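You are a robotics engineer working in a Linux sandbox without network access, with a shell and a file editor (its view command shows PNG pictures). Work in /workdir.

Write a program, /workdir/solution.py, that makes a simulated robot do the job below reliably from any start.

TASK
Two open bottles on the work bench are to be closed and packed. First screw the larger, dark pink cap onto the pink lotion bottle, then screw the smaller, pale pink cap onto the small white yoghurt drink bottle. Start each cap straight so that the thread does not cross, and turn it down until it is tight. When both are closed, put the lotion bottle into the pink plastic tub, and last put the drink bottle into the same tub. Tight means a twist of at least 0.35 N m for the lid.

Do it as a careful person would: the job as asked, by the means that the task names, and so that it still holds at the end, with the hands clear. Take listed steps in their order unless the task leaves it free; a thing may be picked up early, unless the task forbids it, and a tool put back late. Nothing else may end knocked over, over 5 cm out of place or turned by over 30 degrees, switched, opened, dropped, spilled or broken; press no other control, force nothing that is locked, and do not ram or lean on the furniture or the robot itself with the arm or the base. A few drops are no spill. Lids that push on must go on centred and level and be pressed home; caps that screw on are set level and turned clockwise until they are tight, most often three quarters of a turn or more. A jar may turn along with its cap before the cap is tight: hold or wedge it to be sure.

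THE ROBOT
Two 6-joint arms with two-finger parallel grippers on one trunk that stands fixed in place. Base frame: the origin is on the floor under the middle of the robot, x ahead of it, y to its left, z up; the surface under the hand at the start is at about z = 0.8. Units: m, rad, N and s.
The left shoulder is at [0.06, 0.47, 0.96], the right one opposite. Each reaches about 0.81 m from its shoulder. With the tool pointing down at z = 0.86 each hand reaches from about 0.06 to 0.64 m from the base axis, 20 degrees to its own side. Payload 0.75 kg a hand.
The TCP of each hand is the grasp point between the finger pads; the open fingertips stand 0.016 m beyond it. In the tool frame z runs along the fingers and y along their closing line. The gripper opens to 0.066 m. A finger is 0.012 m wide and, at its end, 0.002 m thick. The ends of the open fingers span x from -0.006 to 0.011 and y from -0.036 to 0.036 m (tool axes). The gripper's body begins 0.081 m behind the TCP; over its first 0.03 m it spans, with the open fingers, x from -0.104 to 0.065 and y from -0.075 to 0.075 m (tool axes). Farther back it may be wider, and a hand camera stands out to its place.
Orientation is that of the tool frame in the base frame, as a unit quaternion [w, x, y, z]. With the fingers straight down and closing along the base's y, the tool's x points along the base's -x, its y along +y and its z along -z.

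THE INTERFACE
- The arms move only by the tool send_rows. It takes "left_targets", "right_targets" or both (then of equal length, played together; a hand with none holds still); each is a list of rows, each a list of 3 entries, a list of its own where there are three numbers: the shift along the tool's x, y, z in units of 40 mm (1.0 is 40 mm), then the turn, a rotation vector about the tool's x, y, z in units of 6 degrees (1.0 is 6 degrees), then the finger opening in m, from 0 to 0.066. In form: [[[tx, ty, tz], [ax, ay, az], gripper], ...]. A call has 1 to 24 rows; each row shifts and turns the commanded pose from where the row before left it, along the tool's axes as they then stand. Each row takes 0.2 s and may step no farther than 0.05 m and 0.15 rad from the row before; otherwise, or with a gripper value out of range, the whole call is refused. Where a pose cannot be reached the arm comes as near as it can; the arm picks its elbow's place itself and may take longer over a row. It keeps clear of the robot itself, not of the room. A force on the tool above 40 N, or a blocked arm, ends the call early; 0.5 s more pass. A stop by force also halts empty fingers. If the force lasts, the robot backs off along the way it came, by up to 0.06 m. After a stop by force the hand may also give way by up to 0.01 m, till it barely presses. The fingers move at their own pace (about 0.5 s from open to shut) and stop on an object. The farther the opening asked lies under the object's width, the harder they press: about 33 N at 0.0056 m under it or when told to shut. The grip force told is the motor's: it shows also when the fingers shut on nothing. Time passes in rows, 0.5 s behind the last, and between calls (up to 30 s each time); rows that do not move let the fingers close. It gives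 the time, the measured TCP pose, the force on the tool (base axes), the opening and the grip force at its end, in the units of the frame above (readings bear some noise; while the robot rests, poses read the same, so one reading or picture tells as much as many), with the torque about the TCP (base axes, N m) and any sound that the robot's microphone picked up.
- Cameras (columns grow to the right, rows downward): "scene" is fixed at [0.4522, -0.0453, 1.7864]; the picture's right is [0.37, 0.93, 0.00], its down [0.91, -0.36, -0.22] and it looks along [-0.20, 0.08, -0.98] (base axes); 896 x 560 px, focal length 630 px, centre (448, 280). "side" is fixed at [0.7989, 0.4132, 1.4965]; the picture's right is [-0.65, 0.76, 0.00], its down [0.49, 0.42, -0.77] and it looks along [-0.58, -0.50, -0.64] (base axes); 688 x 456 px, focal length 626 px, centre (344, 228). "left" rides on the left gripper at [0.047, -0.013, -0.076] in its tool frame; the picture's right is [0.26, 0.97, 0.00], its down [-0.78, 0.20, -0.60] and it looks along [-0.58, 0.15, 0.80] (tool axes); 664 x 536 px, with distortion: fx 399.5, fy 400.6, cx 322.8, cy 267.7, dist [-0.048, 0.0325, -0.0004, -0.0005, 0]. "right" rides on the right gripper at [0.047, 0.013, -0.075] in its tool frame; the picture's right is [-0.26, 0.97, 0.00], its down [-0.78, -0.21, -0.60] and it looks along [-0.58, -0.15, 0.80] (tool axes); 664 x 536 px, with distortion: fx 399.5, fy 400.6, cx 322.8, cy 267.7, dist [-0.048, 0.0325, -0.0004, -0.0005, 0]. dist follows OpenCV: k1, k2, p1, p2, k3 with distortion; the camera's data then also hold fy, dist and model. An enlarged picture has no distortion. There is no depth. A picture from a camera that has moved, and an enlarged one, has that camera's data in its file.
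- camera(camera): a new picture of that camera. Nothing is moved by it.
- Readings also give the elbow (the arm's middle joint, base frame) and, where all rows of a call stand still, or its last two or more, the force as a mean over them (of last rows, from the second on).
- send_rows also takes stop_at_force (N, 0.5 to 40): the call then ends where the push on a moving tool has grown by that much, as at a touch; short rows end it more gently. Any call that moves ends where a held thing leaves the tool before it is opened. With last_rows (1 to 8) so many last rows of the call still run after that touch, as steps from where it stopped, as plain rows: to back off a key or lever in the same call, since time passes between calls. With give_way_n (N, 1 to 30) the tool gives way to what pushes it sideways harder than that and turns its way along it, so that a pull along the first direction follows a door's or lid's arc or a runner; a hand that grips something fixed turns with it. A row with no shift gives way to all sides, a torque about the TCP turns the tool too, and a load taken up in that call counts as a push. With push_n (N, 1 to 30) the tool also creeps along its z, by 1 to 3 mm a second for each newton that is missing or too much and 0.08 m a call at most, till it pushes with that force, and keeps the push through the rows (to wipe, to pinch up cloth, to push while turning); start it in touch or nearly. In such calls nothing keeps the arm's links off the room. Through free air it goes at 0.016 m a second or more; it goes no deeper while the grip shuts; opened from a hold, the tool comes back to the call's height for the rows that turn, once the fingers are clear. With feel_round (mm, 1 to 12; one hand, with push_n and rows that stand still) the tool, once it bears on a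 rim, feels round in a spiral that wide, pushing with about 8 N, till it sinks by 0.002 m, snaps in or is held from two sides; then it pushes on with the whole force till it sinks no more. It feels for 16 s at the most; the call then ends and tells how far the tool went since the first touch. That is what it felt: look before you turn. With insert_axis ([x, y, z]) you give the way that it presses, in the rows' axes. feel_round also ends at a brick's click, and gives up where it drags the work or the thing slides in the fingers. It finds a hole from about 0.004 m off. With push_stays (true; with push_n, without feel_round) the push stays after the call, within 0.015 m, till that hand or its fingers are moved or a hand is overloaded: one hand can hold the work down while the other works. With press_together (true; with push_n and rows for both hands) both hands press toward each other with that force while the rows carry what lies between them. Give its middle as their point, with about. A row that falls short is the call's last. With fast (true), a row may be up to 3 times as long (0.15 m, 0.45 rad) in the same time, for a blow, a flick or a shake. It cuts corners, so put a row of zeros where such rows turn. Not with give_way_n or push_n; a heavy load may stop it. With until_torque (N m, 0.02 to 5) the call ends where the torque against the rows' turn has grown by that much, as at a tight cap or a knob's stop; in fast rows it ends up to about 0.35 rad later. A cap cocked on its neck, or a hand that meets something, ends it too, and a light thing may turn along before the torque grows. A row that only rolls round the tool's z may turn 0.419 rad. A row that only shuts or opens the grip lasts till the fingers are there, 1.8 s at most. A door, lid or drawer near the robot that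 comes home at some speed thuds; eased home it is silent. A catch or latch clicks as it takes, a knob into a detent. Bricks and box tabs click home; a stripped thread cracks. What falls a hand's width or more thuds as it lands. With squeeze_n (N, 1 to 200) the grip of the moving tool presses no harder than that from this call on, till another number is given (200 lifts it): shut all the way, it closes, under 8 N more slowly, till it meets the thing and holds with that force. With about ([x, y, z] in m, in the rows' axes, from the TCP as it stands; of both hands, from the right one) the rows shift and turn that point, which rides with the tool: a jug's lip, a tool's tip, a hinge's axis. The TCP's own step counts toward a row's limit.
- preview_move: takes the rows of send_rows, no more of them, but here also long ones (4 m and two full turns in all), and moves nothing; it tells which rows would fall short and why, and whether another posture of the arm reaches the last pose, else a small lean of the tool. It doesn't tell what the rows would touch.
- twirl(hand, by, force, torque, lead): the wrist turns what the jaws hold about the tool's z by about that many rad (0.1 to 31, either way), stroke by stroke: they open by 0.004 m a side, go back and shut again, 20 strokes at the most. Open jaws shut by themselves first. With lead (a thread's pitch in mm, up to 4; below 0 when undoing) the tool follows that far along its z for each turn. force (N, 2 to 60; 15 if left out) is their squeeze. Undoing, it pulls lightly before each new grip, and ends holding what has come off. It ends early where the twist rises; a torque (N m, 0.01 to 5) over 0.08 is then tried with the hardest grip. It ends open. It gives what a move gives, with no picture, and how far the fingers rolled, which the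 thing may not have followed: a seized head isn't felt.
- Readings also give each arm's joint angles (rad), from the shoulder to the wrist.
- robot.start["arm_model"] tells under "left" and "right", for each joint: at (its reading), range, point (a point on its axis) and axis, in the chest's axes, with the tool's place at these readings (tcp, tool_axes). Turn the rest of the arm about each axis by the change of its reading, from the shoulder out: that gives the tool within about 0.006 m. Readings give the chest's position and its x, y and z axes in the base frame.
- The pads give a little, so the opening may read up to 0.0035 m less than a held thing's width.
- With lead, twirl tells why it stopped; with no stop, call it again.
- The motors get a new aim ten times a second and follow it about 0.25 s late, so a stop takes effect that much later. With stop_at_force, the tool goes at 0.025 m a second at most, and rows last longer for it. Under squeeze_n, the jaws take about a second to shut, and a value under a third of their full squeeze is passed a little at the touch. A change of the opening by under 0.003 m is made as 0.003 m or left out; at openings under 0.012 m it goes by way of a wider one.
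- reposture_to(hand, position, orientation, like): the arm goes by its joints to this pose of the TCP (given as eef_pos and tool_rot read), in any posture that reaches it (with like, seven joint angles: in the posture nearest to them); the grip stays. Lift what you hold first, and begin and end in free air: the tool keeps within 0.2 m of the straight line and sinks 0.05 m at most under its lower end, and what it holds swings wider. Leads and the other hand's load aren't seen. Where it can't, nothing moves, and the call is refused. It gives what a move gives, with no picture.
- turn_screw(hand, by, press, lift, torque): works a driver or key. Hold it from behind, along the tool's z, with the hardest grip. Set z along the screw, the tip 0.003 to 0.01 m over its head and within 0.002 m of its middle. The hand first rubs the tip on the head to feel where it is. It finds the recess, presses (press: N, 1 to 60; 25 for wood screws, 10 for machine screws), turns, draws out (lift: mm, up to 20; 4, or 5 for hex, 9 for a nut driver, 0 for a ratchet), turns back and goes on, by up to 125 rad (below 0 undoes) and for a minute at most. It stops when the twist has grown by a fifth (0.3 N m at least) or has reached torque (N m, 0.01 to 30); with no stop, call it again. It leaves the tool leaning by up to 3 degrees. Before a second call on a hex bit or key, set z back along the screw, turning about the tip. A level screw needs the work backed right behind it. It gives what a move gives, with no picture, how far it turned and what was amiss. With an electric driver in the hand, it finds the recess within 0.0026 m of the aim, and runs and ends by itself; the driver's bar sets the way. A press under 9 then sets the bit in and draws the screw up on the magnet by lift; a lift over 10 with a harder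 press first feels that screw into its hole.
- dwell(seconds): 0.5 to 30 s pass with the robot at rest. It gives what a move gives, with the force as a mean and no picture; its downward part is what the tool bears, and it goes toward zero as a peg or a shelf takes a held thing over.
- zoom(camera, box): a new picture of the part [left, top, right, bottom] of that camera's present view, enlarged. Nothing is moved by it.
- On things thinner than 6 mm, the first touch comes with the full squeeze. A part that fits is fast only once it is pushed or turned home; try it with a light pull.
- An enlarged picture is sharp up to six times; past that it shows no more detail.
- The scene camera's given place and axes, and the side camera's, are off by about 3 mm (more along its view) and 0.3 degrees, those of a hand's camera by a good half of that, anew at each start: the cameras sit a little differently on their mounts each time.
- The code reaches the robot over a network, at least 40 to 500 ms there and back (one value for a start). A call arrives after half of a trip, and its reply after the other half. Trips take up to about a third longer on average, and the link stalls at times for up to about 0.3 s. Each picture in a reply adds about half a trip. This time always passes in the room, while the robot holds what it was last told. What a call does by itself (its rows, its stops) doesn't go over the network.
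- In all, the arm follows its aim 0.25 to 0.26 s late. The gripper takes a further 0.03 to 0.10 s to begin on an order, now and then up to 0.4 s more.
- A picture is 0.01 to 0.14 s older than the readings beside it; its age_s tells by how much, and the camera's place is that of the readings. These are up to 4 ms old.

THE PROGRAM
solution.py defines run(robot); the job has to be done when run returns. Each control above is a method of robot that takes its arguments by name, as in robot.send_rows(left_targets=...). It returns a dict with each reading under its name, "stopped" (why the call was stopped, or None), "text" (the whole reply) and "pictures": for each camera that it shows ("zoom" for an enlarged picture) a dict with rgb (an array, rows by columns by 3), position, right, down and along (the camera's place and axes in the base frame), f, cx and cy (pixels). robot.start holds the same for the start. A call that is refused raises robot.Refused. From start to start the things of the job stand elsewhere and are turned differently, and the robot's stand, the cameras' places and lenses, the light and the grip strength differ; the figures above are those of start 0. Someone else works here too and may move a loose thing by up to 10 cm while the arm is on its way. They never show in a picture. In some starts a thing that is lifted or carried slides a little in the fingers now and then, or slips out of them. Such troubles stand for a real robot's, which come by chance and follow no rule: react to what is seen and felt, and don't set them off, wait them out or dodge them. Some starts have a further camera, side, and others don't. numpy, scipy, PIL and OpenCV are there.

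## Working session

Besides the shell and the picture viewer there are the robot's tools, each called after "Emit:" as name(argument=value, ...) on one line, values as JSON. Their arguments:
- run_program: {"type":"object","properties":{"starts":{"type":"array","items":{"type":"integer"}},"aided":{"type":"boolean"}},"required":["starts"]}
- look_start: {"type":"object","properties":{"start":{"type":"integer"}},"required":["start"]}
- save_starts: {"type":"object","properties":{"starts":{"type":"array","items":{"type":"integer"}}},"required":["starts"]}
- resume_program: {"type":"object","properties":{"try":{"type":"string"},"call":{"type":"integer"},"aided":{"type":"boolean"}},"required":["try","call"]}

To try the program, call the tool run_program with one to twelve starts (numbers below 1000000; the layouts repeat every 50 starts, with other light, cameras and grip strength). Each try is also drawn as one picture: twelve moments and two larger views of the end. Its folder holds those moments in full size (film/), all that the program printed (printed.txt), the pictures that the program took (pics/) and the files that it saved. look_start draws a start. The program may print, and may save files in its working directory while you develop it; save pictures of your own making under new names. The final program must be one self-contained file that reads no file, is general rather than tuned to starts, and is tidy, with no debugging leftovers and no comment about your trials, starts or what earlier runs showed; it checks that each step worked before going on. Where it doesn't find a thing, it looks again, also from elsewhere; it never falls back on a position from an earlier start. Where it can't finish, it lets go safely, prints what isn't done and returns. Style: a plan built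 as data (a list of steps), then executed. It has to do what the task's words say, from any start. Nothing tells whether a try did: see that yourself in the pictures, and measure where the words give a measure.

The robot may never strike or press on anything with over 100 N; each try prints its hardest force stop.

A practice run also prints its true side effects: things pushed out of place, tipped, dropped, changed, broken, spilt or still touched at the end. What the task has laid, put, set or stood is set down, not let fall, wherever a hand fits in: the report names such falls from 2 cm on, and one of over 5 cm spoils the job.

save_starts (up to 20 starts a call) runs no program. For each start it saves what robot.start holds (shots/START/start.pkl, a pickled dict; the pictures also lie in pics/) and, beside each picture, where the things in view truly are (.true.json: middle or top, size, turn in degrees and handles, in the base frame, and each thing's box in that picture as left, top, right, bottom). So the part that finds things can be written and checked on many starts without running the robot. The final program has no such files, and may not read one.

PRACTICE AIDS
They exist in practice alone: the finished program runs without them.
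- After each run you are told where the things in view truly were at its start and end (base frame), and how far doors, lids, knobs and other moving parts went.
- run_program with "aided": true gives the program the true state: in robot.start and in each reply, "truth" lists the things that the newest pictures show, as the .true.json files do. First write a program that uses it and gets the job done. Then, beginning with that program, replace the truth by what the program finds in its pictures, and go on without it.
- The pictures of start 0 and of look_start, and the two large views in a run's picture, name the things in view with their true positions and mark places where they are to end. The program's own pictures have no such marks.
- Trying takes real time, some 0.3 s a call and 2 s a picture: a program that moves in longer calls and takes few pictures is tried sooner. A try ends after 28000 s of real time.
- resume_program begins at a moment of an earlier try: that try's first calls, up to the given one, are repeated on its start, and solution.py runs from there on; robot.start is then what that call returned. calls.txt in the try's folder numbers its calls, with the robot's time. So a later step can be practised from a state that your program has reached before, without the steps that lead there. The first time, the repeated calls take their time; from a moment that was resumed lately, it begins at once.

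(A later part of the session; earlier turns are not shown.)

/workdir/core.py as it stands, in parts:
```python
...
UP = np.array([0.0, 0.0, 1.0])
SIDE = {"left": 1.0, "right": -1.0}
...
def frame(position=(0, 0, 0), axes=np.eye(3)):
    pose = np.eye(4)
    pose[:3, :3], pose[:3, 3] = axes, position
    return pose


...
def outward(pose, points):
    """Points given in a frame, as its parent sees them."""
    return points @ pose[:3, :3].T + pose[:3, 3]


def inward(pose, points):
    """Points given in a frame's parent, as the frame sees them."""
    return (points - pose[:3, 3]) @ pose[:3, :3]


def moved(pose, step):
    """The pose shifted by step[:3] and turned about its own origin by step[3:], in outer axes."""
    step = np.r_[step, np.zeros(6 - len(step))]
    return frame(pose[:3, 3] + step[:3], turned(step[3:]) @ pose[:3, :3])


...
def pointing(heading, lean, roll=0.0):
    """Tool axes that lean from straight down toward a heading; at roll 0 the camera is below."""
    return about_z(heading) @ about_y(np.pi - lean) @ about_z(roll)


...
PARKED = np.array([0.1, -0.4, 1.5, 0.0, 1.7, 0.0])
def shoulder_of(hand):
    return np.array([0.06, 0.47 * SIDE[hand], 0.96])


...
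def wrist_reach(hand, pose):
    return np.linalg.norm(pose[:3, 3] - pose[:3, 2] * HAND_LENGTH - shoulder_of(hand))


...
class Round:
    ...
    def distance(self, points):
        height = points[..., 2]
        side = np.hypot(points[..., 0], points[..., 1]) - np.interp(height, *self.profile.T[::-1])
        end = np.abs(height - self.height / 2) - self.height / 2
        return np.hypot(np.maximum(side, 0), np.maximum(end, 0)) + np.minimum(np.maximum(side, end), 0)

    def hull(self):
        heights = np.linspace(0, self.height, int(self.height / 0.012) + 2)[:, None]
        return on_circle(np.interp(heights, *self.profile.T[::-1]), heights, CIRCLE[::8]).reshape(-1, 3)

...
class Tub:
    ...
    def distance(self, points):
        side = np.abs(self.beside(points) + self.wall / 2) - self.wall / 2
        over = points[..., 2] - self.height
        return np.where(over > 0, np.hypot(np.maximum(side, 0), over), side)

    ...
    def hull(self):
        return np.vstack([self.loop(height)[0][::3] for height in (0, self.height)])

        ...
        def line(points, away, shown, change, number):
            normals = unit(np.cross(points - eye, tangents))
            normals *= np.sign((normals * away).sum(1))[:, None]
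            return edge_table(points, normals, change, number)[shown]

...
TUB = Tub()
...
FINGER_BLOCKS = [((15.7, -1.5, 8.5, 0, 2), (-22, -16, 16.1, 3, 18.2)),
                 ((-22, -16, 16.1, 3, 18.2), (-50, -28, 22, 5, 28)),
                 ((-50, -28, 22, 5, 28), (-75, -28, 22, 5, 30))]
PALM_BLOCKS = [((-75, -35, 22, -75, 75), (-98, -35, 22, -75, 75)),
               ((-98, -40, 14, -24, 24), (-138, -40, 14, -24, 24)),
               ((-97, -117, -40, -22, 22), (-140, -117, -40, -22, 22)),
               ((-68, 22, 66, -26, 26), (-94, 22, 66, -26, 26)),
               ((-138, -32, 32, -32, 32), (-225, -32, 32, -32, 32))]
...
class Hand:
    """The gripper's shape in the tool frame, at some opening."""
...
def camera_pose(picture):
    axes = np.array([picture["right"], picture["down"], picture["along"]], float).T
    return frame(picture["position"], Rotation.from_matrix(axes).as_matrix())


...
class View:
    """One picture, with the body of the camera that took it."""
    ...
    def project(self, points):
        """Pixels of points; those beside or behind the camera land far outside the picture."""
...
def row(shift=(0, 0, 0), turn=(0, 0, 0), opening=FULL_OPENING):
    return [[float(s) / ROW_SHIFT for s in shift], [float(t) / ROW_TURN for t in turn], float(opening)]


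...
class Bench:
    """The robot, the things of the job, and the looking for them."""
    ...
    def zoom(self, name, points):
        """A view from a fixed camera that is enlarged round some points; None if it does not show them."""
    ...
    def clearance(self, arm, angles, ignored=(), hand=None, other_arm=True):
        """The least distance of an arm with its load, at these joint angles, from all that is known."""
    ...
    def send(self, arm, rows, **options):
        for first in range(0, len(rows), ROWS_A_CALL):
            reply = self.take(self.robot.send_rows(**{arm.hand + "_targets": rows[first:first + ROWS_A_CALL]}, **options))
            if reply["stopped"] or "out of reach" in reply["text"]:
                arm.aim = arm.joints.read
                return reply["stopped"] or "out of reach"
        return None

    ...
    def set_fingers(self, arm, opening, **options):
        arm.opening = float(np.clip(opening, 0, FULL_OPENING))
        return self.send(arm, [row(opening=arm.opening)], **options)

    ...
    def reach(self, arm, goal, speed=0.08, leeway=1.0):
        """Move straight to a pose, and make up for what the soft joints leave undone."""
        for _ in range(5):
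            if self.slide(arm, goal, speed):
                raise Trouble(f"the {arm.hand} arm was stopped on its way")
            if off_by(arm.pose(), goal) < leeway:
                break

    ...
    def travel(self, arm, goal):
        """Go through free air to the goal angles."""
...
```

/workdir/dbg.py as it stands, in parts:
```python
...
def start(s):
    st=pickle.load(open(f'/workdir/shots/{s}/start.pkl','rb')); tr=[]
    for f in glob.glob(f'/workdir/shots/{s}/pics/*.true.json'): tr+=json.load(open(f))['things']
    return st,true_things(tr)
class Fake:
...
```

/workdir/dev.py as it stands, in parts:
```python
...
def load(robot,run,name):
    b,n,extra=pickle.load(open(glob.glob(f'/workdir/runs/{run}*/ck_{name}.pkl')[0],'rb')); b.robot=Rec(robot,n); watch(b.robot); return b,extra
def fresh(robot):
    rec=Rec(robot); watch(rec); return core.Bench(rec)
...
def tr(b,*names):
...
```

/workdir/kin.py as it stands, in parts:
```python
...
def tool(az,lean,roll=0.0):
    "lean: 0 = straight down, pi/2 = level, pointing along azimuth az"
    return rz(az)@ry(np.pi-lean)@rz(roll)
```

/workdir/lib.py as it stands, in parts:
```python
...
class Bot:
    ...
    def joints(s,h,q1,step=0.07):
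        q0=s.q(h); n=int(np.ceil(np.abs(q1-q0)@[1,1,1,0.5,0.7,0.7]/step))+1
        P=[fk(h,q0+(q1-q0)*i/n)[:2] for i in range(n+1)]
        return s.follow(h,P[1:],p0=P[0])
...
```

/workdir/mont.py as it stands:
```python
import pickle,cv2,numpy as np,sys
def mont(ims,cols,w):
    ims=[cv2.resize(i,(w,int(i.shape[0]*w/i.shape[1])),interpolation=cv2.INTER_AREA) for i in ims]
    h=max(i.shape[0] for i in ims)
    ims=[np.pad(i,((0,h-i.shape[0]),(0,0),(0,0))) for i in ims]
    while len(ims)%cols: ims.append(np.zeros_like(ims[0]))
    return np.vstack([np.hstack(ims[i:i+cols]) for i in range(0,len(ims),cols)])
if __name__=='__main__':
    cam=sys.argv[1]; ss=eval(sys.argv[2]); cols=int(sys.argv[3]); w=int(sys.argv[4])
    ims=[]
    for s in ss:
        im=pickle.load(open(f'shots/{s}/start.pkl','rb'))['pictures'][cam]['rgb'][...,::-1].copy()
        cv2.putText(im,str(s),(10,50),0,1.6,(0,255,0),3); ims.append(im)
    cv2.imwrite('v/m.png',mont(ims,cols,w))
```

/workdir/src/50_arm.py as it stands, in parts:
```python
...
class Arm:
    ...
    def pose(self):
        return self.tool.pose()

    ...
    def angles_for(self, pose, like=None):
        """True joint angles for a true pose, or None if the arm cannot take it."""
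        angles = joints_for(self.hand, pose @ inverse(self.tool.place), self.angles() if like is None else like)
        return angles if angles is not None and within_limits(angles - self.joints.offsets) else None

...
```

Emit:
resume_program(try="015_start0", call=70, aided=true)

```text
start 0: the program ran to its end; ended at 104 s after 12 calls; force stops 0; side effects: lotion is still touched; lotion/cap is still touched; picture: runs/016_start0/film.png
truly, at the start (base frame, m): lotion bottle middle [0.367, 0.138, 0.858], turned 14.0 degrees; yoghurt drink middle [0.375, -0.056, 0.851], turned 66.0 degrees; pink strainer tub top [0.534, -0.083, 0.804], turned 171.0 degrees; lid middle [0.3, 0.18, 0.81], turned -90.0 degrees; lid middle [0.3, -0.2, 0.805], turned -90.0 degrees; pink strainer tub middle [0.534, -0.083, 0.876], turned 171.0 degrees; stiff noodle dough bar middle [0.5, 0.31, 0.821], turned -86.0 degrees
truly, at the end (base frame, m): lotion bottle middle [0.368, 0.141, 0.858], turned 14.0 degrees; yoghurt drink middle [0.375, -0.056, 0.851], turned 66.0 degrees; pink strainer tub top [0.534, -0.083, 0.804], turned 171.0 degrees; lid middle [0.368, 0.141, 0.91], turned -30.0 degrees; stiff noodle dough bar middle [0.5, 0.31, 0.821], turned -86.0 degrees; stiff noodle dough bar middle [0.555, 0.31, 0.821], turned -91.0 degrees; pastry board middle [0.57, 0.305, 0.806], turned -90.0 degrees; pink strainer tub middle [0.534, -0.083, 0.876], turned 171.0 degrees; chilled bean paste portion middle [0.63, 0.28, 0.828], turned -90.0 degrees; chilled bean paste portion middle [0.63, 0.33, 0.828], turned -90.0 degrees; lid middle [0.3, -0.2, 0.805], turned -90.0 degrees; cake press lever middle [0.726, 0.12, 0.977], turned to -0.0 degrees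 (shut 0.0, open 44.0); mung bean cake press middle [0.755, 0.12, 0.85], turned -90.0 degrees; cup sealer power switch middle [0.627, -0.205, 0.817], turned to -10.0 degrees (shut -10.0, open 10.0); noodle press crank middle [0.67, 0.464, 0.915], turned to 0.0 degrees (shut 0.0, open 360.0)
truly, parts that move: cake press lever turns from 0 (shut) to 44 (open) degrees: -0 at the start, -0 to -0 on the way, -0 at the end; cup sealer power switch turns from -10 (shut) to 10 (open) degrees: -10 at the start, -10 to -10 on the way, -10 at the end; noodle press crank turns from 0 (shut) to 360 (open) degrees: 0 at the start, 0 to 0 on the way, 0 at the end
start Lz 922.1 j5 -1.66 Fz 16.7 Mz 0.04 w 36.0 RM 0.03 lot 369,140,800 y14 t0  | lid 369,140,902 y147 t0 
back Lz 913.7 j5 1.12 Fz 2.8 Mz 0.01 w 48.0 RM -0.04 lot 368,141,801 y14 t0  | lid 368,141,903 y147 t0 
grip Lz 913.5 j5 1.12 Fz 4.9 Mz -0.1 w 35.7 RM 0.02 lot 367,141,801 y14 t0  | lid 368,141,903 y148 t0 
turn Lz 912.3 j5 0.44 Fz 4.8 Mz 0.06 w 35.7 RM -0.04 lot 368,141,800 y14 t0  | lid 368,141,901 y108 t0 
turn Lz 911.8 j5 -0.26 Fz 4.6 Mz 0.06 w 35.7 RM -0.09 lot 368,141,800 y14 t0  | lid 368,141,901 y68 t1 
turn Lz 911.5 j5 -0.95 Fz 2.6 Mz 0.12 w 35.7 RM -0.04 lot 368,141,800 y14 t0  | lid 368,141,901 y28 t0 
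turn Lz 911.0 j5 -1.66 Fz 4.8 Mz 0.09 w 35.7 RM -0.09 lot 368,141,800 y14 t0  | lid 368,141,900 y-12 t0 
back Lz 907.9 j5 1.12 Fz 2.6 Mz -0.01 w 47.8 RM -0.05 lot 368,141,801 y14 t0  | lid 368,141,901 y-12 t0 
grip Lz 907.7 j5 1.13 Fz 4.5 Mz -0.01 w 36.0 RM -0.02 lot 367,141,800 y14 t1  | lid 367,142,901 y-11 t1 
  [81] STOP stopped in row 4 (left hand): the torque grew by the amount asked; the commanded pose is now the measured one
  [81] TEXT stopped in row 4 (left hand): the torque grew by the amount asked; the commanded pose is now the measured one
turn Lz 907.0 j5 0.80 Fz -0.4 Mz -0.31 w 36.0 RM 0.18 lot 368,141,800 y14 t1  | lid 368,141,900 y-30 t1 
  082_right lot:0.76/0.99/0.37 lar:0.89/0.60/0.04
end Lz 907.0 j5 0.80 Fz -0.4 Mz -0.31 w 36.0 RM 0.18 lot 368,141,800 y14 t1  | lid 368,141,900 y-30 t1 
CHECKPOINT turned call 82
```

```bash
cd /workdir && cat > solution.py <<'E'
import sys; sys.path.insert(0,'/workdir')
from dev import *
def run(robot):
    b,laz=load(robot,'016','turned'); L,R=b.arms['left'],b.arms['right']; T=b.things
    cap,bot=T['large cap'],T['lotion bottle']
    def st(tag): print(tag,'Lz %.1f'%(L.pose()[2,3]*1e3),'j5 %.3f'%L.joints.read[5],'Mz',L.moment[2],'RM',R.moment[2],tr(b,'lotion','lid'))
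    st('start'); print(b.robot.last['left_grip_force'] if 'left_grip_force' in b.robot.last else '')
    b.set_fingers(L,0.048); st('open')
    L.aim=L.joints.read
    b.reach(L,moved(L.pose(),UP*0.011)); st('up')
    b.set_fingers(L,0); st('grip'); print(b.robot.last['left_grip_force'],b.robot.last['right_grip_force'])
    for i in range(22):
        s=b.send(L,[row(turn=(0,0,0.03 if i<14 else 0.1),opening=0),row(opening=0),row(opening=0)]); st('%d'%i)
    print(b.robot.last['text'])
E
```

```text
(no output)
```

Emit:
resume_program(try="016_start0", call=82, aided=true)

```text
start 0: the program ran to its end; ended at 135 s after 27 calls; force stops 0; side effects: lotion is still touched; lotion/cap is still touched; picture: runs/017_start0/film.png
truly, at the start (base frame, m): lotion bottle middle [0.367, 0.138, 0.858], turned 14.0 degrees; yoghurt drink middle [0.375, -0.056, 0.851], turned 66.0 degrees; pink strainer tub top [0.534, -0.083, 0.804], turned 171.0 degrees; lid middle [0.3, 0.18, 0.81], turned -90.0 degrees; lid middle [0.3, -0.2, 0.805], turned -90.0 degrees; pink strainer tub middle [0.534, -0.083, 0.876], turned 171.0 degrees; stiff noodle dough bar middle [0.5, 0.31, 0.821], turned -86.0 degrees
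truly, at the end (base frame, m): lotion bottle middle [0.368, 0.133, 0.858], turned -7.0 degrees; yoghurt drink middle [0.375, -0.056, 0.851], turned 66.0 degrees; pink strainer tub top [0.534, -0.083, 0.804], turned 171.0 degrees; lid middle [0.369, 0.133, 0.91], turned -64.0 degrees; stiff noodle dough bar middle [0.5, 0.31, 0.821], turned -86.0 degrees; stiff noodle dough bar middle [0.555, 0.31, 0.821], turned -91.0 degrees; pastry board middle [0.57, 0.305, 0.806], turned -90.0 degrees; pink strainer tub middle [0.534, -0.083, 0.876], turned 171.0 degrees; chilled bean paste portion middle [0.63, 0.28, 0.828], turned -90.0 degrees; chilled bean paste portion middle [0.63, 0.33, 0.828], turned -90.0 degrees; lid middle [0.3, -0.2, 0.805], turned -90.0 degrees; cake press lever middle [0.726, 0.12, 0.977], turned to -0.0 degrees (shut 0.0, open 44.0); mung bean cake press middle [0.755, 0.12, 0.85], turned -90.0 degrees; cup sealer power switch middle [0.627, -0.205, 0.817], turned to -10.0 degrees (shut -10.0, open 10.0); noodle press crank middle [0.67, 0.464, 0.915], turned to 0.0 degrees (shut 0.0, open 360.0)
truly, parts that move: cake press lever turns from 0 (shut) to 44 (open) degrees: -0 at the start, -0 to -0 on the way, -0 at the end; cup sealer power switch turns from -10 (shut) to 10 (open) degrees: -10 at the start, -10 to -10 on the way, -10 at the end; noodle press crank turns from 0 (shut) to 360 (open) degrees: 0 at the start, 0 to 0 on the way, 0 at the end
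3 lot 368,140,800 y14 t0  | lid 368,141,900 y-34 t0 
4 Lz 918.2 j5 0.700 Mz 0.4 RM -0.29 lot 368,141,800 y14 t0  | lid 368,141,900 y-36 t0 
5 Lz 918.2 j5 0.668 Mz 0.44 RM -0.32 lot 368,141,800 y14 t0  | lid 368,141,900 y-36 t0 
6 Lz 918.2 j5 0.649 Mz 0.56 RM -0.44 lot 368,141,800 y14 t0  | lid 368,141,900 y-36 t0 
7 Lz 918.2 j5 0.622 Mz 0.55 RM -0.46 lot 368,141,800 y14 t0  | lid 368,141,900 y-36 t0 
8 Lz 918.1 j5 0.592 Mz 0.54 RM -0.49 lot 368,141,800 y14 t0  | lid 368,141,900 y-37 t0 
9 Lz 918.1 j5 0.566 Mz 0.63 RM -0.51 lot 368,141,800 y14 t0  | lid 368,141,900 y-38 t0 
10 Lz 918.0 j5 0.525 Mz 0.54 RM -0.51 lot 368,141,800 y14 t0  | lid 368,141,900 y-41 t0 
11 Lz 918.0 j5 0.503 Mz 0.6 RM -0.51 lot 368,141,800 y14 t0  | lid 368,141,900 y-42 t0 
12 Lz 918.0 j5 0.483 Mz 0.69 RM -0.54 lot 368,141,800 y14 t0  | lid 368,141,900 y-43 t0 
13 Lz 918.0 j5 0.454 Mz 0.8 RM -0.57 lot 368,141,800 y14 t0  | lid 368,141,900 y-43 t0 
14 Lz 918.0 j5 0.358 Mz 0.86 RM -0.67 lot 368,140,800 y13 t0  | lid 368,140,900 y-43 t0 
15 Lz 918.0 j5 0.251 Mz 0.83 RM -0.63 lot 369,140,800 y12 t1  | lid 369,140,900 y-45 t1 
16 Lz 918.1 j5 0.143 Mz 0.63 RM -0.53 lot 369,139,800 y10 t1  | lid 370,139,900 y-46 t1 
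17 Lz 917.9 j5 0.045 Mz 0.67 RM -0.6 lot 370,138,800 y10 t1  | lid 371,138,900 y-47 t1 
18 Lz 918.1 j5 -0.056 Mz 0.68 RM -0.5 lot 371,137,800 y8 t1  | lid 372,137,900 y-48 t1 
19 Lz 918.1 j5 -0.169 Mz 0.38 RM -0.43 lot 370,136,800 y3 t1  | lid 371,135,900 y-53 t1 
20 Lz 918.2 j5 -0.267 Mz 0.47 RM -0.41 lot 368,134,800 y-3 t1  | lid 369,134,900 y-59 t1 
21 Lz 917.8 j5 -0.358 Mz 0.63 RM -0.58 lot 368,133,800 y-7 t1  | lid 369,133,900 y-64 t1 
time_s: 135.0
left_eef_pos: [0.3667, 0.1471, 0.919]
left_tool_rot: [-0.023, 0.542, 0.84, -0.01]
left_force: [1.9, -3.7, 6.7]
left_mean force: [2.28, -3.98, 6.48]
left_moment: [0.27, 0.22, 0.63]
left_width: 0.035
left_grip_force: 28.8
left_joint angles: [0.798, 0.391, 0.0, 1.506, 0.03, 1.286, -0.358]
left_elbow: [0.1778, 0.3491, 1.2153]
right_eef_pos: [0.3825, 0.1303, 0.8666]
right_tool_rot: [0.536, -0.366, 0.677, 0.348]
right_force: [-1.1, -0.4, -0.4]
right_mean force: [-0.62, -1.47, -0.61]
right_moment: [0.35, -0.16, -0.58]
right_width: 0.0462
right_grip_force: 28.2
right_joint angles: [1.08, 0.866, 0.0, 1.463, 0.017, -0.571, 0.066]
right_elbow: [0.1859, -0.234, 1.109]
left joints allow a turn about the tool's z of: [2.618, -3.316]
chest position: [-0.0001, -0.0, 0.9597]
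chest axes: [[1.0, 0.0, 0.0001], [0.0, 1.0, 0.0], [-0.0001, 0.0, 1.0]]
```

```bash
cd /workdir && head -12 runs/017_start0/printed.txt
```

```text
start Lz 907.0 j5 0.805 Mz -0.31 RM 0.18 lot 368,141,800 y14 t1  | lid 368,141,900 y-30 t1 
33.1
open Lz 907.3 j5 0.825 Mz -0.07 RM 0.05 lot 368,141,800 y14 t1  | lid 368,141,900 y-30 t1 
up Lz 919.1 j5 0.819 Mz -0.01 RM 0.02 lot 368,141,800 y14 t1  | lid 368,141,900 y-30 t1 
grip Lz 918.3 j5 0.820 Mz 0.0 RM -0.06 lot 368,141,800 y14 t0  | lid 368,141,900 y-30 t0 
33.1 33.0
0 Lz 918.2 j5 0.818 Mz 0.38 RM -0.25 lot 368,140,800 y14 t0  | lid 368,141,900 y-30 t0 
1 Lz 918.3 j5 0.794 Mz 0.44 RM -0.38 lot 368,140,800 y14 t0  | lid 368,141,900 y-31 t0 
2 Lz 918.2 j5 0.769 Mz 0.52 RM -0.43 lot 368,140,800 y14 t0  | lid 368,141,900 y-33 t0 
3 Lz 918.1 j5 0.737 Mz 0.54 RM -0.43 lot 368,140,800 y14 t0  | lid 368,141,900 y-34 t0 
4 Lz 918.2 j5 0.700 Mz 0.4 RM -0.29 lot 368,141,800 y14 t0  | lid 368,141,900 y-36 t0 
5 Lz 918.2 j5 0.668 Mz 0.44 RM -0.32 lot 368,141,800 y14 t0  | lid 368,141,900 y-36 t0 
```

```bash
cd /workdir && cat > lay.py <<'E'
from dbg import *
import time
L={}
for s in range(50):
    st,tr=start(s); L[s]={k:v for k,v in tr.items()}
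pickle.dump(L,open('layouts.pkl','wb'))
for s in range(50):
    t=L[s]
    def p(n): return '%4.0f,%4.0f'%tuple(t[n][:2,3]*1e3) if n in t else '   ?,   ?'
    tub=t.get('tub'); d=min(np.linalg.norm((tub[:3,3]-shoulder_of(h))[:2]) for h in SIDE)
    print(s,'lot',p('lotion bottle'),'dr',p('drink bottle'),'C',p('large cap'),'c',p('small cap'),'tub',p('tub'),'%4.0f'%np.degrees(np.arctan2(tub[1,0],tub[0,0])),'d %.2f'%d)
st,tr=start(0); b=Bench(Fake(st))
for n,p in tr.items(): b.things[n].place=p
a=b.arms['left']; t=time.time()
for i in range(100): b.clearance(a,PARKED+[0.7,0.6,0,0,0,0])
print((time.time()-t)/100,len(a.tool.shape.hull())); t=time.time()
for i in range(100): a.angles_for(a.pose())
print((time.time()-t)/100)
E
python lay.py
```

```text
0 lot  367, 138 dr  375, -56 C  300, 180 c  300,-200 tub  534, -83  171 d 0.61
1 lot  425, -37 dr  428,-135 C  300, 180 c  300,-200 tub  538,-164  -92 d 0.57
2 lot  458, 104 dr  392, -37 C  350, 230 c  350,-150 tub  630,  -2  -91 d 0.74
3 lot  375,  85 dr  301, -20 C  300, 130 c  300,-250 tub  532, -72  -72 d 0.62
4 lot  334, 104 dr  378, -65 C  350, 180 c  350,-200 tub  598, -72   85 d 0.67
5 lot  374, -32 dr  292, -50 C  300, 180 c  300,-200 tub  618, -20 -174 d 0.72
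6 lot  425, 180 dr  449,  91 C  350, 230 c    ?,   ? tub  583,  34  -92 d 0.68
7 lot  397,  85 dr  380,-191 C  300, 180 c  300,-200 tub  530,-110  180 d 0.59
8 lot  354,  27 dr  440,   8 C  300, 180 c  300,-200 tub  551, -90    1 d 0.62
9 lot  426,  46 dr  279,-121 C  300, 130 c  300,-250 tub  522,-141   84 d 0.57
10 lot  259,  32 dr  360,  18 C  300, 180 c  300,-200 tub  568, -62  169 d 0.65
11 lot  449,  87 dr  411, -10 C  300, 180 c  300,-200 tub  601, -64 -160 d 0.68
12 lot  303,  51 dr  336, -51 C  300, 230 c  300,-150 tub  545,  -7  140 d 0.67
13 lot  424,  34 dr  263, -83 C  300, 130 c  300,-250 tub  506,-122   88 d 0.57
14 lot  454, 102 dr  449,-186 C  300, 180 c  300,-200 tub  552, -41    7 d 0.65
15 lot  258,  67 dr  392, -25 C  300, 230 c  300,-150 tub  615,  -4   92 d 0.72
16 lot  347, 129 dr  274, -38 C  300, 230 c  300,-150 tub  545, -87   97 d 0.62
17 lot  427,  53 dr  370, -34 C  300, 180 c  300,-200 tub  572, -59  -94 d 0.66
18 lot  372, 202 dr  392,-136 C  300, 230 c  300,-150 tub  574,  -8  -24 d 0.69
19 lot  415,  -2 dr  437,-172 C    ?,   ? c  300,-250 tub  611,-128   19 d 0.65
20 lot  371, 102 dr  374, -29 C  350, 180 c  350,-200 tub  547, -62  -11 d 0.64
21 lot  418,  61 dr  400,-137 C  300, 230 c  300,-150 tub  613, -28    1 d 0.71
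22 lot  490,  46 dr  393, -58 C  350, 180 c  350,-200 tub  654, -54 -168 d 0.73
23 lot  474, 118 dr  453,-164 C  350, 130 c  350,-250 tub  666, -94  175 d 0.71
24 lot  288,  35 dr  393,-188 C  300, 180 c  300,-200 tub  553, -72  161 d 0.63
25 lot  379, -26 dr  393,-114 C  300, 180 c  300,-200 tub  550, -56  -13 d 0.64
26 lot  330,   3 dr  395,-140 C  300, 180 c  300,-200 tub  548, -57 -177 d 0.64
27 lot  418, -20 dr  317, -78 C  300, 180 c  300,-200 tub  596, -63   77 d 0.67
28 lot  479,  68 dr  325, -95 C  350, 180 c  350,-200 tub  604, -79  168 d 0.67
29 lot  354,  82 dr  382, -55 C  300, 180 c  300,-200 tub  591, -54  -22 d 0.67
30 lot  424, 209 dr  447, -85 C  350, 230 c  350,-150 tub  625,  29    1 d 0.72
31 lot  444,  39 dr  363,   8 C  300, 180 c  300,-200 tub  610, -26  172 d 0.71
32 lot  362, -24 dr  404,-105 C  300, 180 c  300,-200 tub  574, -48    8 d 0.67
33 lot  387,  78 dr  376, -51 C  300, 230 c  300,-150 tub  513,  31  -92 d 0.63
34 lot  310,   0 dr  405,-108 C  300, 180 c  300,-200 tub  591, -72  -92 d 0.66
35 lot  398,  71 dr  312,-127 C  300, 180 c  300,-200 tub  491,-118   73 d 0.56
36 lot  333,  33 dr  322, -68 C  300, 130 c  300,-250 tub  546, -91 -165 d 0.62
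37 lot  454, 133 dr  429, -34 C  300, 180 c  300,-200 tub  533, -15   89 d 0.66
38 lot  398, 134 dr  378, -54 C  300, 180 c  300,-200 tub  575, -55 -166 d 0.66
39 lot  386, -12 dr  310,-104 C  350, 130 c  350,-250 tub  556,-172 -103 d 0.58
40 lot  325,  42 dr  318, -93 C  350, 180 c  350,-200 tub  566,-117   64 d 0.62
41 lot  404, 104 dr  421, -66 C  300, 230 c  300,-150 tub  576,  -7   89 d 0.69
42 lot  450, -39 dr  310,   0 C  300, 180 c  300,-200 tub  617, -49  175 d 0.70
43 lot  346,  38 dr  450,-195 C  300, 180 c  300,-200 tub  534, -77   -9 d 0.62
44 lot  411,  67 dr  404,-148 C  300, 130 c  300,-250 tub  610,-107   26 d 0.66
45 lot  405, 173 dr  387, -34 C  300, 180 c  300,-200 tub  568, -31   10 d 0.67
46 lot  359, 171 dr  404,-102 C  300, 180 c  300,-200 tub  561, -27  172 d 0.67
47 lot  318, 158 dr  324,  34 C  300, 230 c  300,-150 tub  598, -33 -173 d 0.69
48 lot  368, 160 dr  353,-109 C  300, 180 c  300,-200 tub  500, -48 -121 d 0.61
49 lot  424, 166 dr  358, -35 C  300, 230 c  300,-150 tub  552, -14  -21 d 0.67
0.0007944321632385254 1690
8.229970932006836e-05
```

```bash
cd /workdir && cat > p1.py <<'E'
from dbg import *
import time
L=pickle.load(open('layouts.pkl','rb'))
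st,tr=start(0); b=Bench(Fake(st))
for a in b.arms.values(): a.joints.offsets*=0; a.tool.place=frame(); a.joints.read=PARKED
PAD=np.array([0.003,0,0.009]); tub=b.things['tub']
def grip(foot,h,heading,lean,roll):
    ax=pointing(heading,lean,roll); return frame(foot+UP*h-ax@PAD,ax)
def best(spot,h,r,entry):
    out=[]; H=Hand(2*r+0.008)
    for a in b.arms.values():
        az=np.arctan2(*(spot-shoulder_of(a.hand))[1::-1])
        for lean in np.radians((0,15,25,35,45,55)):
            for dh in (0,-0.3,0.3,-0.6,0.6,-0.9,0.9):
                for roll in (0,np.pi):
                    lo=grip(spot+UP*0.004,h,az+dh,lean,roll); hi=grip(entry+UP*0.167,h,az+dh,lean,roll)
                    if max(wrist_reach(a.hand,lo),wrist_reach(a.hand,hi))>0.595: continue
                    q=a.angles_for(lo,PARKED); q2=a.angles_for(hi,PARKED)
                    if q is None or q2 is None: continue
                    out.append((min(0.012,b.clearance(a,q,hand=H,other_arm=False)),-np.degrees(lean),b.clearance(a,q,hand=H,other_arm=False),a.hand,dh,roll))
    return max(out,default=None)
for s in range(50):
    tub.place=L[s]['tub']; r=[]
    for x in (-0.04,0.04):
        spot=outward(tub.place,np.array([x,0,0]))
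        m=best(spot,0.100,0.0168,spot)
        r.append('none' if m is None else f'{m[2]*1e3:5.1f} lean {-m[1]:.0f} {m[3][0]} {m[4]:.1f} r{m[5]:.0f}')
    print(s,' | '.join(r))
E
python p1.py
```

```text
0  -0.6 lean 35 r 0.0 r0 |  -0.9 lean 25 r 0.0 r0
1  -0.5 lean 25 r -0.3 r0 |   4.7 lean 15 r -0.6 r0
2  -1.4 lean 55 l 0.0 r0 |  -1.3 lean 55 r 0.3 r3
3  -0.7 lean 35 r 0.3 r0 |  -1.1 lean 45 r -0.3 r0
4  -1.2 lean 45 r -0.6 r0 |  -1.3 lean 55 r -0.3 r3
5 none |  -1.4 lean 55 r -0.3 r3
6  -1.0 lean 45 l 0.3 r3 |  -1.3 lean 55 l -0.3 r0
7  -0.9 lean 45 r -0.6 r0 |  -0.2 lean 25 r 0.0 r0
8  -0.3 lean 25 r 0.0 r0 |  -1.3 lean 55 r 0.0 r0
9   1.9 lean 15 r 0.6 r0 |   0.4 lean 25 r 0.0 r0
10  -1.3 lean 55 r 0.3 r3 |  -1.3 lean 35 r 0.3 r3
11  -1.3 lean 55 r 0.0 r0 |  -1.3 lean 35 r -0.3 r3
12  -1.1 lean 55 r -0.3 r3 |  -1.0 lean 35 l 0.0 r0
13   2.4 lean 15 r -0.6 r0 |   0.2 lean 25 r 0.0 r0
14  -1.1 lean 55 r 0.9 r3 |  -1.4 lean 55 r -0.3 r0
15  -1.3 lean 55 r -0.3 r0 |  -1.4 lean 55 l 0.3 r0
16  -1.0 lean 25 r 0.0 r0 |  -1.0 lean 55 r 0.3 r3
17  -1.2 lean 55 r -0.3 r3 |  -1.1 lean 55 r 0.9 r0
18  -1.2 lean 55 r 0.6 r3 |  -1.3 lean 55 r 0.3 r0
19  -1.0 lean 55 r -0.3 r0 |  -1.3 lean 55 r 0.0 r0
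20  -1.0 lean 55 r 0.3 r0 |  -1.2 lean 45 r -0.3 r3
21  -1.2 lean 55 r 0.3 r0 | none
22 none |  -1.3 lean 55 r 0.0 r0
23 none |  -1.2 lean 55 r 0.3 r0
24  -1.1 lean 45 r 0.3 r3 |  -1.1 lean 35 r -0.3 r0
25  -1.0 lean 35 r -0.3 r0 |  -1.1 lean 45 r 0.3 r0
26  -1.2 lean 55 r 0.0 r0 |  -0.9 lean 35 r 0.0 r0
27  -1.2 lean 45 r 0.6 r0 |  -1.4 lean 55 r 0.3 r0
28  -1.4 lean 55 r 0.3 r3 |  -1.2 lean 45 r 0.6 r3
29  -1.2 lean 45 r -0.3 r0 |  -1.2 lean 55 r 0.3 r0
30  -1.3 lean 55 l 0.3 r0 | none
31 none |  -1.1 lean 45 r 0.0 r0
32  -1.2 lean 55 r -0.6 r0 |  -1.4 lean 55 r -0.3 r3
33  -1.1 lean 45 l 0.6 r0 |  -1.3 lean 55 r -0.3 r3
34  -1.1 lean 55 r -0.3 r0 |  -1.0 lean 55 r -0.3 r0
35   5.9 lean 15 r 0.6 r0 |   2.1 lean 35 r 0.6 r0
36  -1.3 lean 45 r -0.6 r3 |  -0.0 lean 25 r 0.3 r0
37  -1.0 lean 35 r -0.3 r0 |  -1.1 lean 45 l 0.0 r0
38  -1.3 lean 55 r 0.3 r3 |  -1.1 lean 35 r 0.3 r0
39  -0.9 lean 35 r -0.3 r3 |   0.2 lean 25 r -0.9 r0
40  -0.0 lean 25 r 0.6 r0 |  -1.1 lean 45 r -0.3 r3
41  -1.2 lean 45 r 0.0 r0 |  -1.2 lean 55 l 0.6 r3
42 none |  -1.0 lean 55 r 0.3 r3
43  -0.9 lean 25 r 0.0 r0 |  -1.0 lean 45 r -0.6 r0
44  -1.2 lean 35 r -0.3 r0 |  -1.4 lean 55 r -0.3 r0
45  -1.1 lean 55 r -0.6 r0 |  -1.2 lean 55 r 0.3 r3
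46  -1.4 lean 55 r 0.3 r0 |  -1.2 lean 55 r 0.3 r0
47 none |  -1.3 lean 45 r -0.3 r3
48  -0.1 lean 45 r 0.3 r0 |   0.2 lean 25 r 0.3 r0
49  -1.2 lean 45 r -0.3 r0 |  -1.1 lean 55 r 0.0 r0
```

```bash
cd /workdir && cat > p1.py <<'E'
from dbg import *
import time,itertools
L=pickle.load(open('layouts.pkl','rb'))
st,tr=start(0); b=Bench(Fake(st))
for a in b.arms.values(): a.joints.offsets*=0; a.tool.place=frame(); a.joints.read=PARKED
PAD=np.array([0.003,0,0.010]); tub=b.things['tub']
def grip(foot,h,heading,lean,roll):
    ax=pointing(heading,lean,roll); return frame(foot+UP*h-ax@PAD,ax)
def best(spot,h,r,drop):
    out=[]; H=Hand(2*r+0.006).hull(); H=H[H[:,2]>-0.145]
    for a in b.arms.values():
        az=np.arctan2(*(spot-shoulder_of(a.hand))[1::-1])
        for dh in np.arange(-0.9,1,0.15):
            for roll in (0,np.pi):
                for lean in np.radians(np.arange(0,55,2)):
                    lo=grip(spot+UP*(0.004+drop),h,az+dh,lean,roll)
                    if wrist_reach(a.hand,lo)<0.597: break
                else: continue
                q=a.angles_for(lo,PARKED)
                if q is None: continue
                out.append((TUB.distance(inward(tub.place,outward(lo,H))).min(),np.degrees(lean),a.hand,dh,roll))
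    return max(out,default=(-1,0,'-',0,0))
for s in (0,2,4,5,6,11,12,15,17,18,21,22,23,27,30,31,33,41,42,47):
    tub.place=L[s]['tub']; txt=f'{s}'
    for drop in (0,0.013):
        S=[np.array([x,y,0]) for x in np.arange(-0.045,0.046,0.015) for y in (-0.009,0,0.009)]
        A=[best(outward(tub.place,p),0.112,0.019,drop) for p in S]; B=[best(outward(tub.place,p),0.101,0.0168,drop) for p in S]
        i,j=max(((i,j) for i in range(len(S)) for j in range(len(S)) if np.linalg.norm(S[i]-S[j])>0.055),key=lambda ij:min(A[ij[0]][0],B[ij[1]][0]))
        txt+=' || '+' | '.join(f'{m[0]*1e3:4.1f} ({p[0]*1e3:3.0f},{p[1]*1e3:2.0f}) l{m[1]:.0f} {m[2][0]} {m[3]:4.1f} r{m[4]:.0f}' for m,p in((A[i],S[i]),(B[j],S[j])))
    print(txt,flush=True)
E
python p1.py
```

```text
0 || 16.4 (-30,-9) l24 r  0.6 r0 | 15.7 ( 30,-9) l10 r  0.8 r0 || 23.6 (-30,-9) l22 r  0.5 r0 | 20.3 ( 30,-9) l12 r  0.9 r3
2 || -0.9 (-45, 0) l38 l -0.1 r3 | -1.0 ( 30, 9) l54 r -0.6 r3 || -0.7 (-45, 0) l50 l  0.6 r3 | -0.4 ( 15, 0) l46 r -0.3 r0
4 ||  4.0 ( 15,-9) l40 r -0.6 r0 |  0.7 (-45, 0) l26 r -0.8 r0 ||  7.9 ( 30,-9) l40 r -0.4 r0 | 11.7 (-30,-9) l30 r -0.6 r0
5 || -1.0 (-30, 0) l52 r  0.3 r0 | -0.7 ( 30,-9) l34 r  0.2 r0 ||  0.1 (-15,-9) l52 r -0.4 r3 | -0.5 ( 45, 9) l40 r -0.8 r0
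6 ||  0.0 ( 30, 0) l34 l -0.1 r3 |  3.1 (-30, 0) l30 l  0.6 r0 ||  6.6 ( 30, 9) l44 l  0.5 r0 |  9.0 (-30, 0) l28 l  0.5 r0
11 ||  8.8 ( 45, 0) l18 r -0.3 r0 |  4.8 (-15, 0) l32 r -0.3 r3 ||  8.7 (-30,-9) l38 r  0.0 r0 |  9.5 ( 30,-9) l22 r  0.2 r0
12 ||  9.7 (-30,-9) l32 r  0.2 r0 |  7.2 ( 30, 0) l26 r  0.0 r0 || 18.9 (-30,-9) l32 r  0.0 r0 | 14.3 ( 30,-9) l30 r  0.2 r0
15 || -0.5 (-30, 0) l48 r -0.6 r0 | -0.5 ( 30, 9) l36 l  0.2 r0 ||  0.2 (-45,-9) l48 r -0.6 r0 |  0.0 ( 15, 0) l42 l -0.1 r0
17 ||  4.1 (-30, 9) l38 r  0.6 r0 |  8.4 ( 30, 0) l24 r -0.8 r0 || 11.1 (-30, 9) l40 r -0.6 r0 | 13.6 ( 30, 0) l26 r -0.8 r0
18 ||  1.7 ( 30, 9) l42 r  0.3 r0 |  3.0 (-30, 0) l30 l  0.3 r0 ||  9.1 ( 30, 9) l42 r  0.3 r0 |  9.4 (-30, 9) l34 r  0.3 r0
21 || -0.6 ( 15, 9) l46 r  0.3 r0 | -0.7 (-45, 9) l28 r -0.3 r3 ||  2.5 (-45,-9) l34 r -0.6 r0 | -0.0 ( 15, 9) l42 r -0.1 r3
22 || -0.9 (-15, 0) l54 r  0.5 r3 | -0.4 ( 45,-9) l32 r  0.2 r0 || -0.1 (-15, 0) l48 r -0.1 r3 | -0.0 ( 45,-9) l32 r -0.1 r3
23 || -0.7 (-30, 0) l46 r  0.2 r3 | -0.8 ( 45,-9) l32 r -0.3 r0 ||  0.3 (-15,-9) l46 r -0.3 r3 |  0.2 ( 45,-9) l34 r -0.4 r3
27 ||  1.3 ( 15,-9) l34 r  0.3 r0 |  1.5 (-45, 0) l22 r  0.6 r0 ||  8.2 ( 30,-9) l42 r  0.5 r0 |  9.0 (-30,-9) l34 r -0.8 r0
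30 || -0.8 ( 15,-9) l46 l  0.2 r3 | -0.5 (-45,-9) l32 l  0.2 r0 || -0.4 ( 30, 9) l48 l -0.3 r3 |  0.3 (-45,-9) l38 l  0.6 r3
31 || -0.5 (-30,-9) l46 r  0.2 r0 | -0.6 ( 45,-9) l32 r -0.3 r0 ||  0.2 (-30,-9) l48 r  0.2 r0 |  4.0 ( 30,-9) l42 r  0.6 r0
33 || 11.3 ( 30, 9) l26 l  0.5 r0 | 12.5 (-30,-9) l10 l  0.6 r0 || 20.5 ( 30, 9) l30 l  0.6 r0 | 19.4 (-30, 0) l16 l  0.8 r0
41 ||  2.1 ( 30,-9) l42 l  0.6 r0 |  0.0 (-30,-9) l30 r -0.3 r0 ||  9.5 ( 30,-9) l42 l  0.6 r0 |  6.1 (-30,-9) l38 r -0.6 r0
42 || -0.4 (-15, 0) l40 r -0.3 r3 | -0.3 ( 45, 0) l26 r  0.0 r0 ||  1.0 (-15,-9) l46 r  0.5 r0 |  0.3 ( 45, 9) l42 r  0.9 r0
47 || -0.2 ( 45,-9) l28 r -0.4 r0 | -0.6 (-15,-9) l40 r -0.3 r0 ||  3.9 (-30,-9) l46 r -0.3 r0 |  6.9 ( 30,-9) l30 r -0.3 r0
```

```bash
cd /workdir && cat > solution.py <<'E'
import sys; sys.path.insert(0,'/workdir')
from dev import *
def run(robot):
    b=fresh(robot); L,R=b.arms['left'],b.arms['right']
    out=[]
    cam=b.cameras['side'].pose()
    def shot(tag):
        pts=outward(L.pose(),np.array(list(itertools.product((-0.12,0.07),(-0.08,0.08),(-0.15,0.02)))))
        for n in ('side','scene'):
            w=View(b.fixed[n],b.cameras[n],b.wood[n]); px=w.project(pts); lo,hi=np.maximum(px.min(0),0),np.minimum(px.max(0),w.size)
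            p=b.robot.zoom(camera=n,box=[int(v) for v in (*lo,*hi)])['pictures']['zoom']
            out.append((tag,n,p,L.pose(),L.width))
    b.travel(R,PARKED)
    b.set_fingers(L,0.044)
    for tag,h,lean,roll in (('a',0.0,1.57,0),('b',0.0,1.57,1.57),('c',0.55,2.2,0),('d',-0.6,1.57,0.8),('e',-0.6,1.57,-0.8),('f',-0.6,1.57,2.4)):
        q=L.angles_for(frame((0.45,0.16 if h<0.1 else 0.3,1.13),pointing(h-0.3,lean,roll)))
        if q is None: print('no',tag); continue
        b.travel(L,q); shot(tag)
    pickle.dump(out,open('hand.pkl','wb'))
E
```

```text
(no output)
```

Emit:
run_program(starts=[0], aided=true)

```text
start 0: the program ran to its end; ended at 36 s after 21 calls; force stops 0; side effects: none; picture: runs/018_start0/film.png
truly, at the start (base frame, m): lotion bottle middle [0.367, 0.138, 0.858], turned 14.0 degrees; yoghurt drink middle [0.375, -0.056, 0.851], turned 66.0 degrees; pink strainer tub top [0.534, -0.083, 0.804], turned 171.0 degrees; lid middle [0.3, 0.18, 0.81], turned -90.0 degrees; lid middle [0.3, -0.2, 0.805], turned -90.0 degrees; pink strainer tub middle [0.534, -0.083, 0.876], turned 171.0 degrees; stiff noodle dough bar middle [0.5, 0.31, 0.821], turned -86.0 degrees
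truly, at the end (base frame, m): lotion bottle middle [0.367, 0.138, 0.858], turned 14.0 degrees; yoghurt drink middle [0.375, -0.056, 0.851], turned 66.0 degrees; pink strainer tub top [0.534, -0.083, 0.804], turned 171.0 degrees; cake press lever middle [0.726, 0.12, 0.977], turned to -0.0 degrees (shut 0.0, open 44.0); lid middle [0.3, 0.18, 0.81], turned -90.0 degrees; stiff noodle dough bar middle [0.5, 0.31, 0.821], turned -86.0 degrees; stiff noodle dough bar middle [0.555, 0.31, 0.821], turned -91.0 degrees; pink strainer tub middle [0.534, -0.083, 0.876], turned 171.0 degrees; chilled bean paste portion middle [0.63, 0.28, 0.828], turned -90.0 degrees; pastry board middle [0.57, 0.305, 0.806], turned -90.0 degrees; chilled bean paste portion middle [0.63, 0.33, 0.828], turned -90.0 degrees; takeaway cup middle [0.53, -0.49, 0.848], turned -90.0 degrees; noodle press crank middle [0.67, 0.464, 0.915], turned to 0.0 degrees (shut 0.0, open 360.0); sauce dish middle [0.32, -0.65, 0.812], turned -90.0 degrees
truly, parts that move: cake press lever turns from 0 (shut) to 44 (open) degrees: -0 at the start, -0 to -0 on the way, -0 at the end; noodle press crank turns from 0 (shut) to 360 (open) degrees: 0 at the start, 0 to 0 on the way, 0 at the end; noodle press roller turns from 0 (shut) to 360 (open) degrees: -0 at the start, -0 to -0 on the way, -0 at the end
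```

```bash
cd /workdir && cat > h1.py <<'E'
from dbg import *
out=pickle.load(open('runs/018_start0/hand.pkl','rb'))
st,_=start(0); b=Bench(Fake(st)); ims=[]
def wire(blocks,op,finger):
    E=[]
    for blk in blocks:
        for side in ((1,-1) if finger else (1,)):
            C=[np.array([(x,(y+(op*500 if finger else 0))*side,c[0]) for x,y in ((c[1],c[3]),(c[2],c[3]),(c[2],c[4]),(c[1],c[4]))])/1000 for c in blk]
            for i in range(4): E+=[(C[0][i],C[0][(i+1)%4]),(C[1][i],C[1][(i+1)%4]),(C[0][i],C[1][i])]
    return np.array(E)
for tag,n,p,pose,w in out:
    if n!='side': continue
    v=View(p,b.cameras[n],b.wood[n]); v.pose=camera_pose(p)
    im=((p['rgb'][...,::-1]/255.)**0.55*255).astype(np.uint8).copy()
    for e in v.project(outward(pose,np.vstack([wire(FINGER_BLOCKS,w,1),wire(PALM_BLOCKS[:1]+PALM_BLOCKS[2:4],w,0)]))):
        cv2.line(im,tuple(e[0].round().astype(int)),tuple(e[1].round().astype(int)),(0,200,0),1,cv2.LINE_AA)
    cv2.putText(im,tag,(5,22),0,0.7,(255,0,0),2); ims.append(im)
cv2.imwrite('v/m.png',mont(ims,3,560))
E
python h1.py
```

```text
(no output)
```

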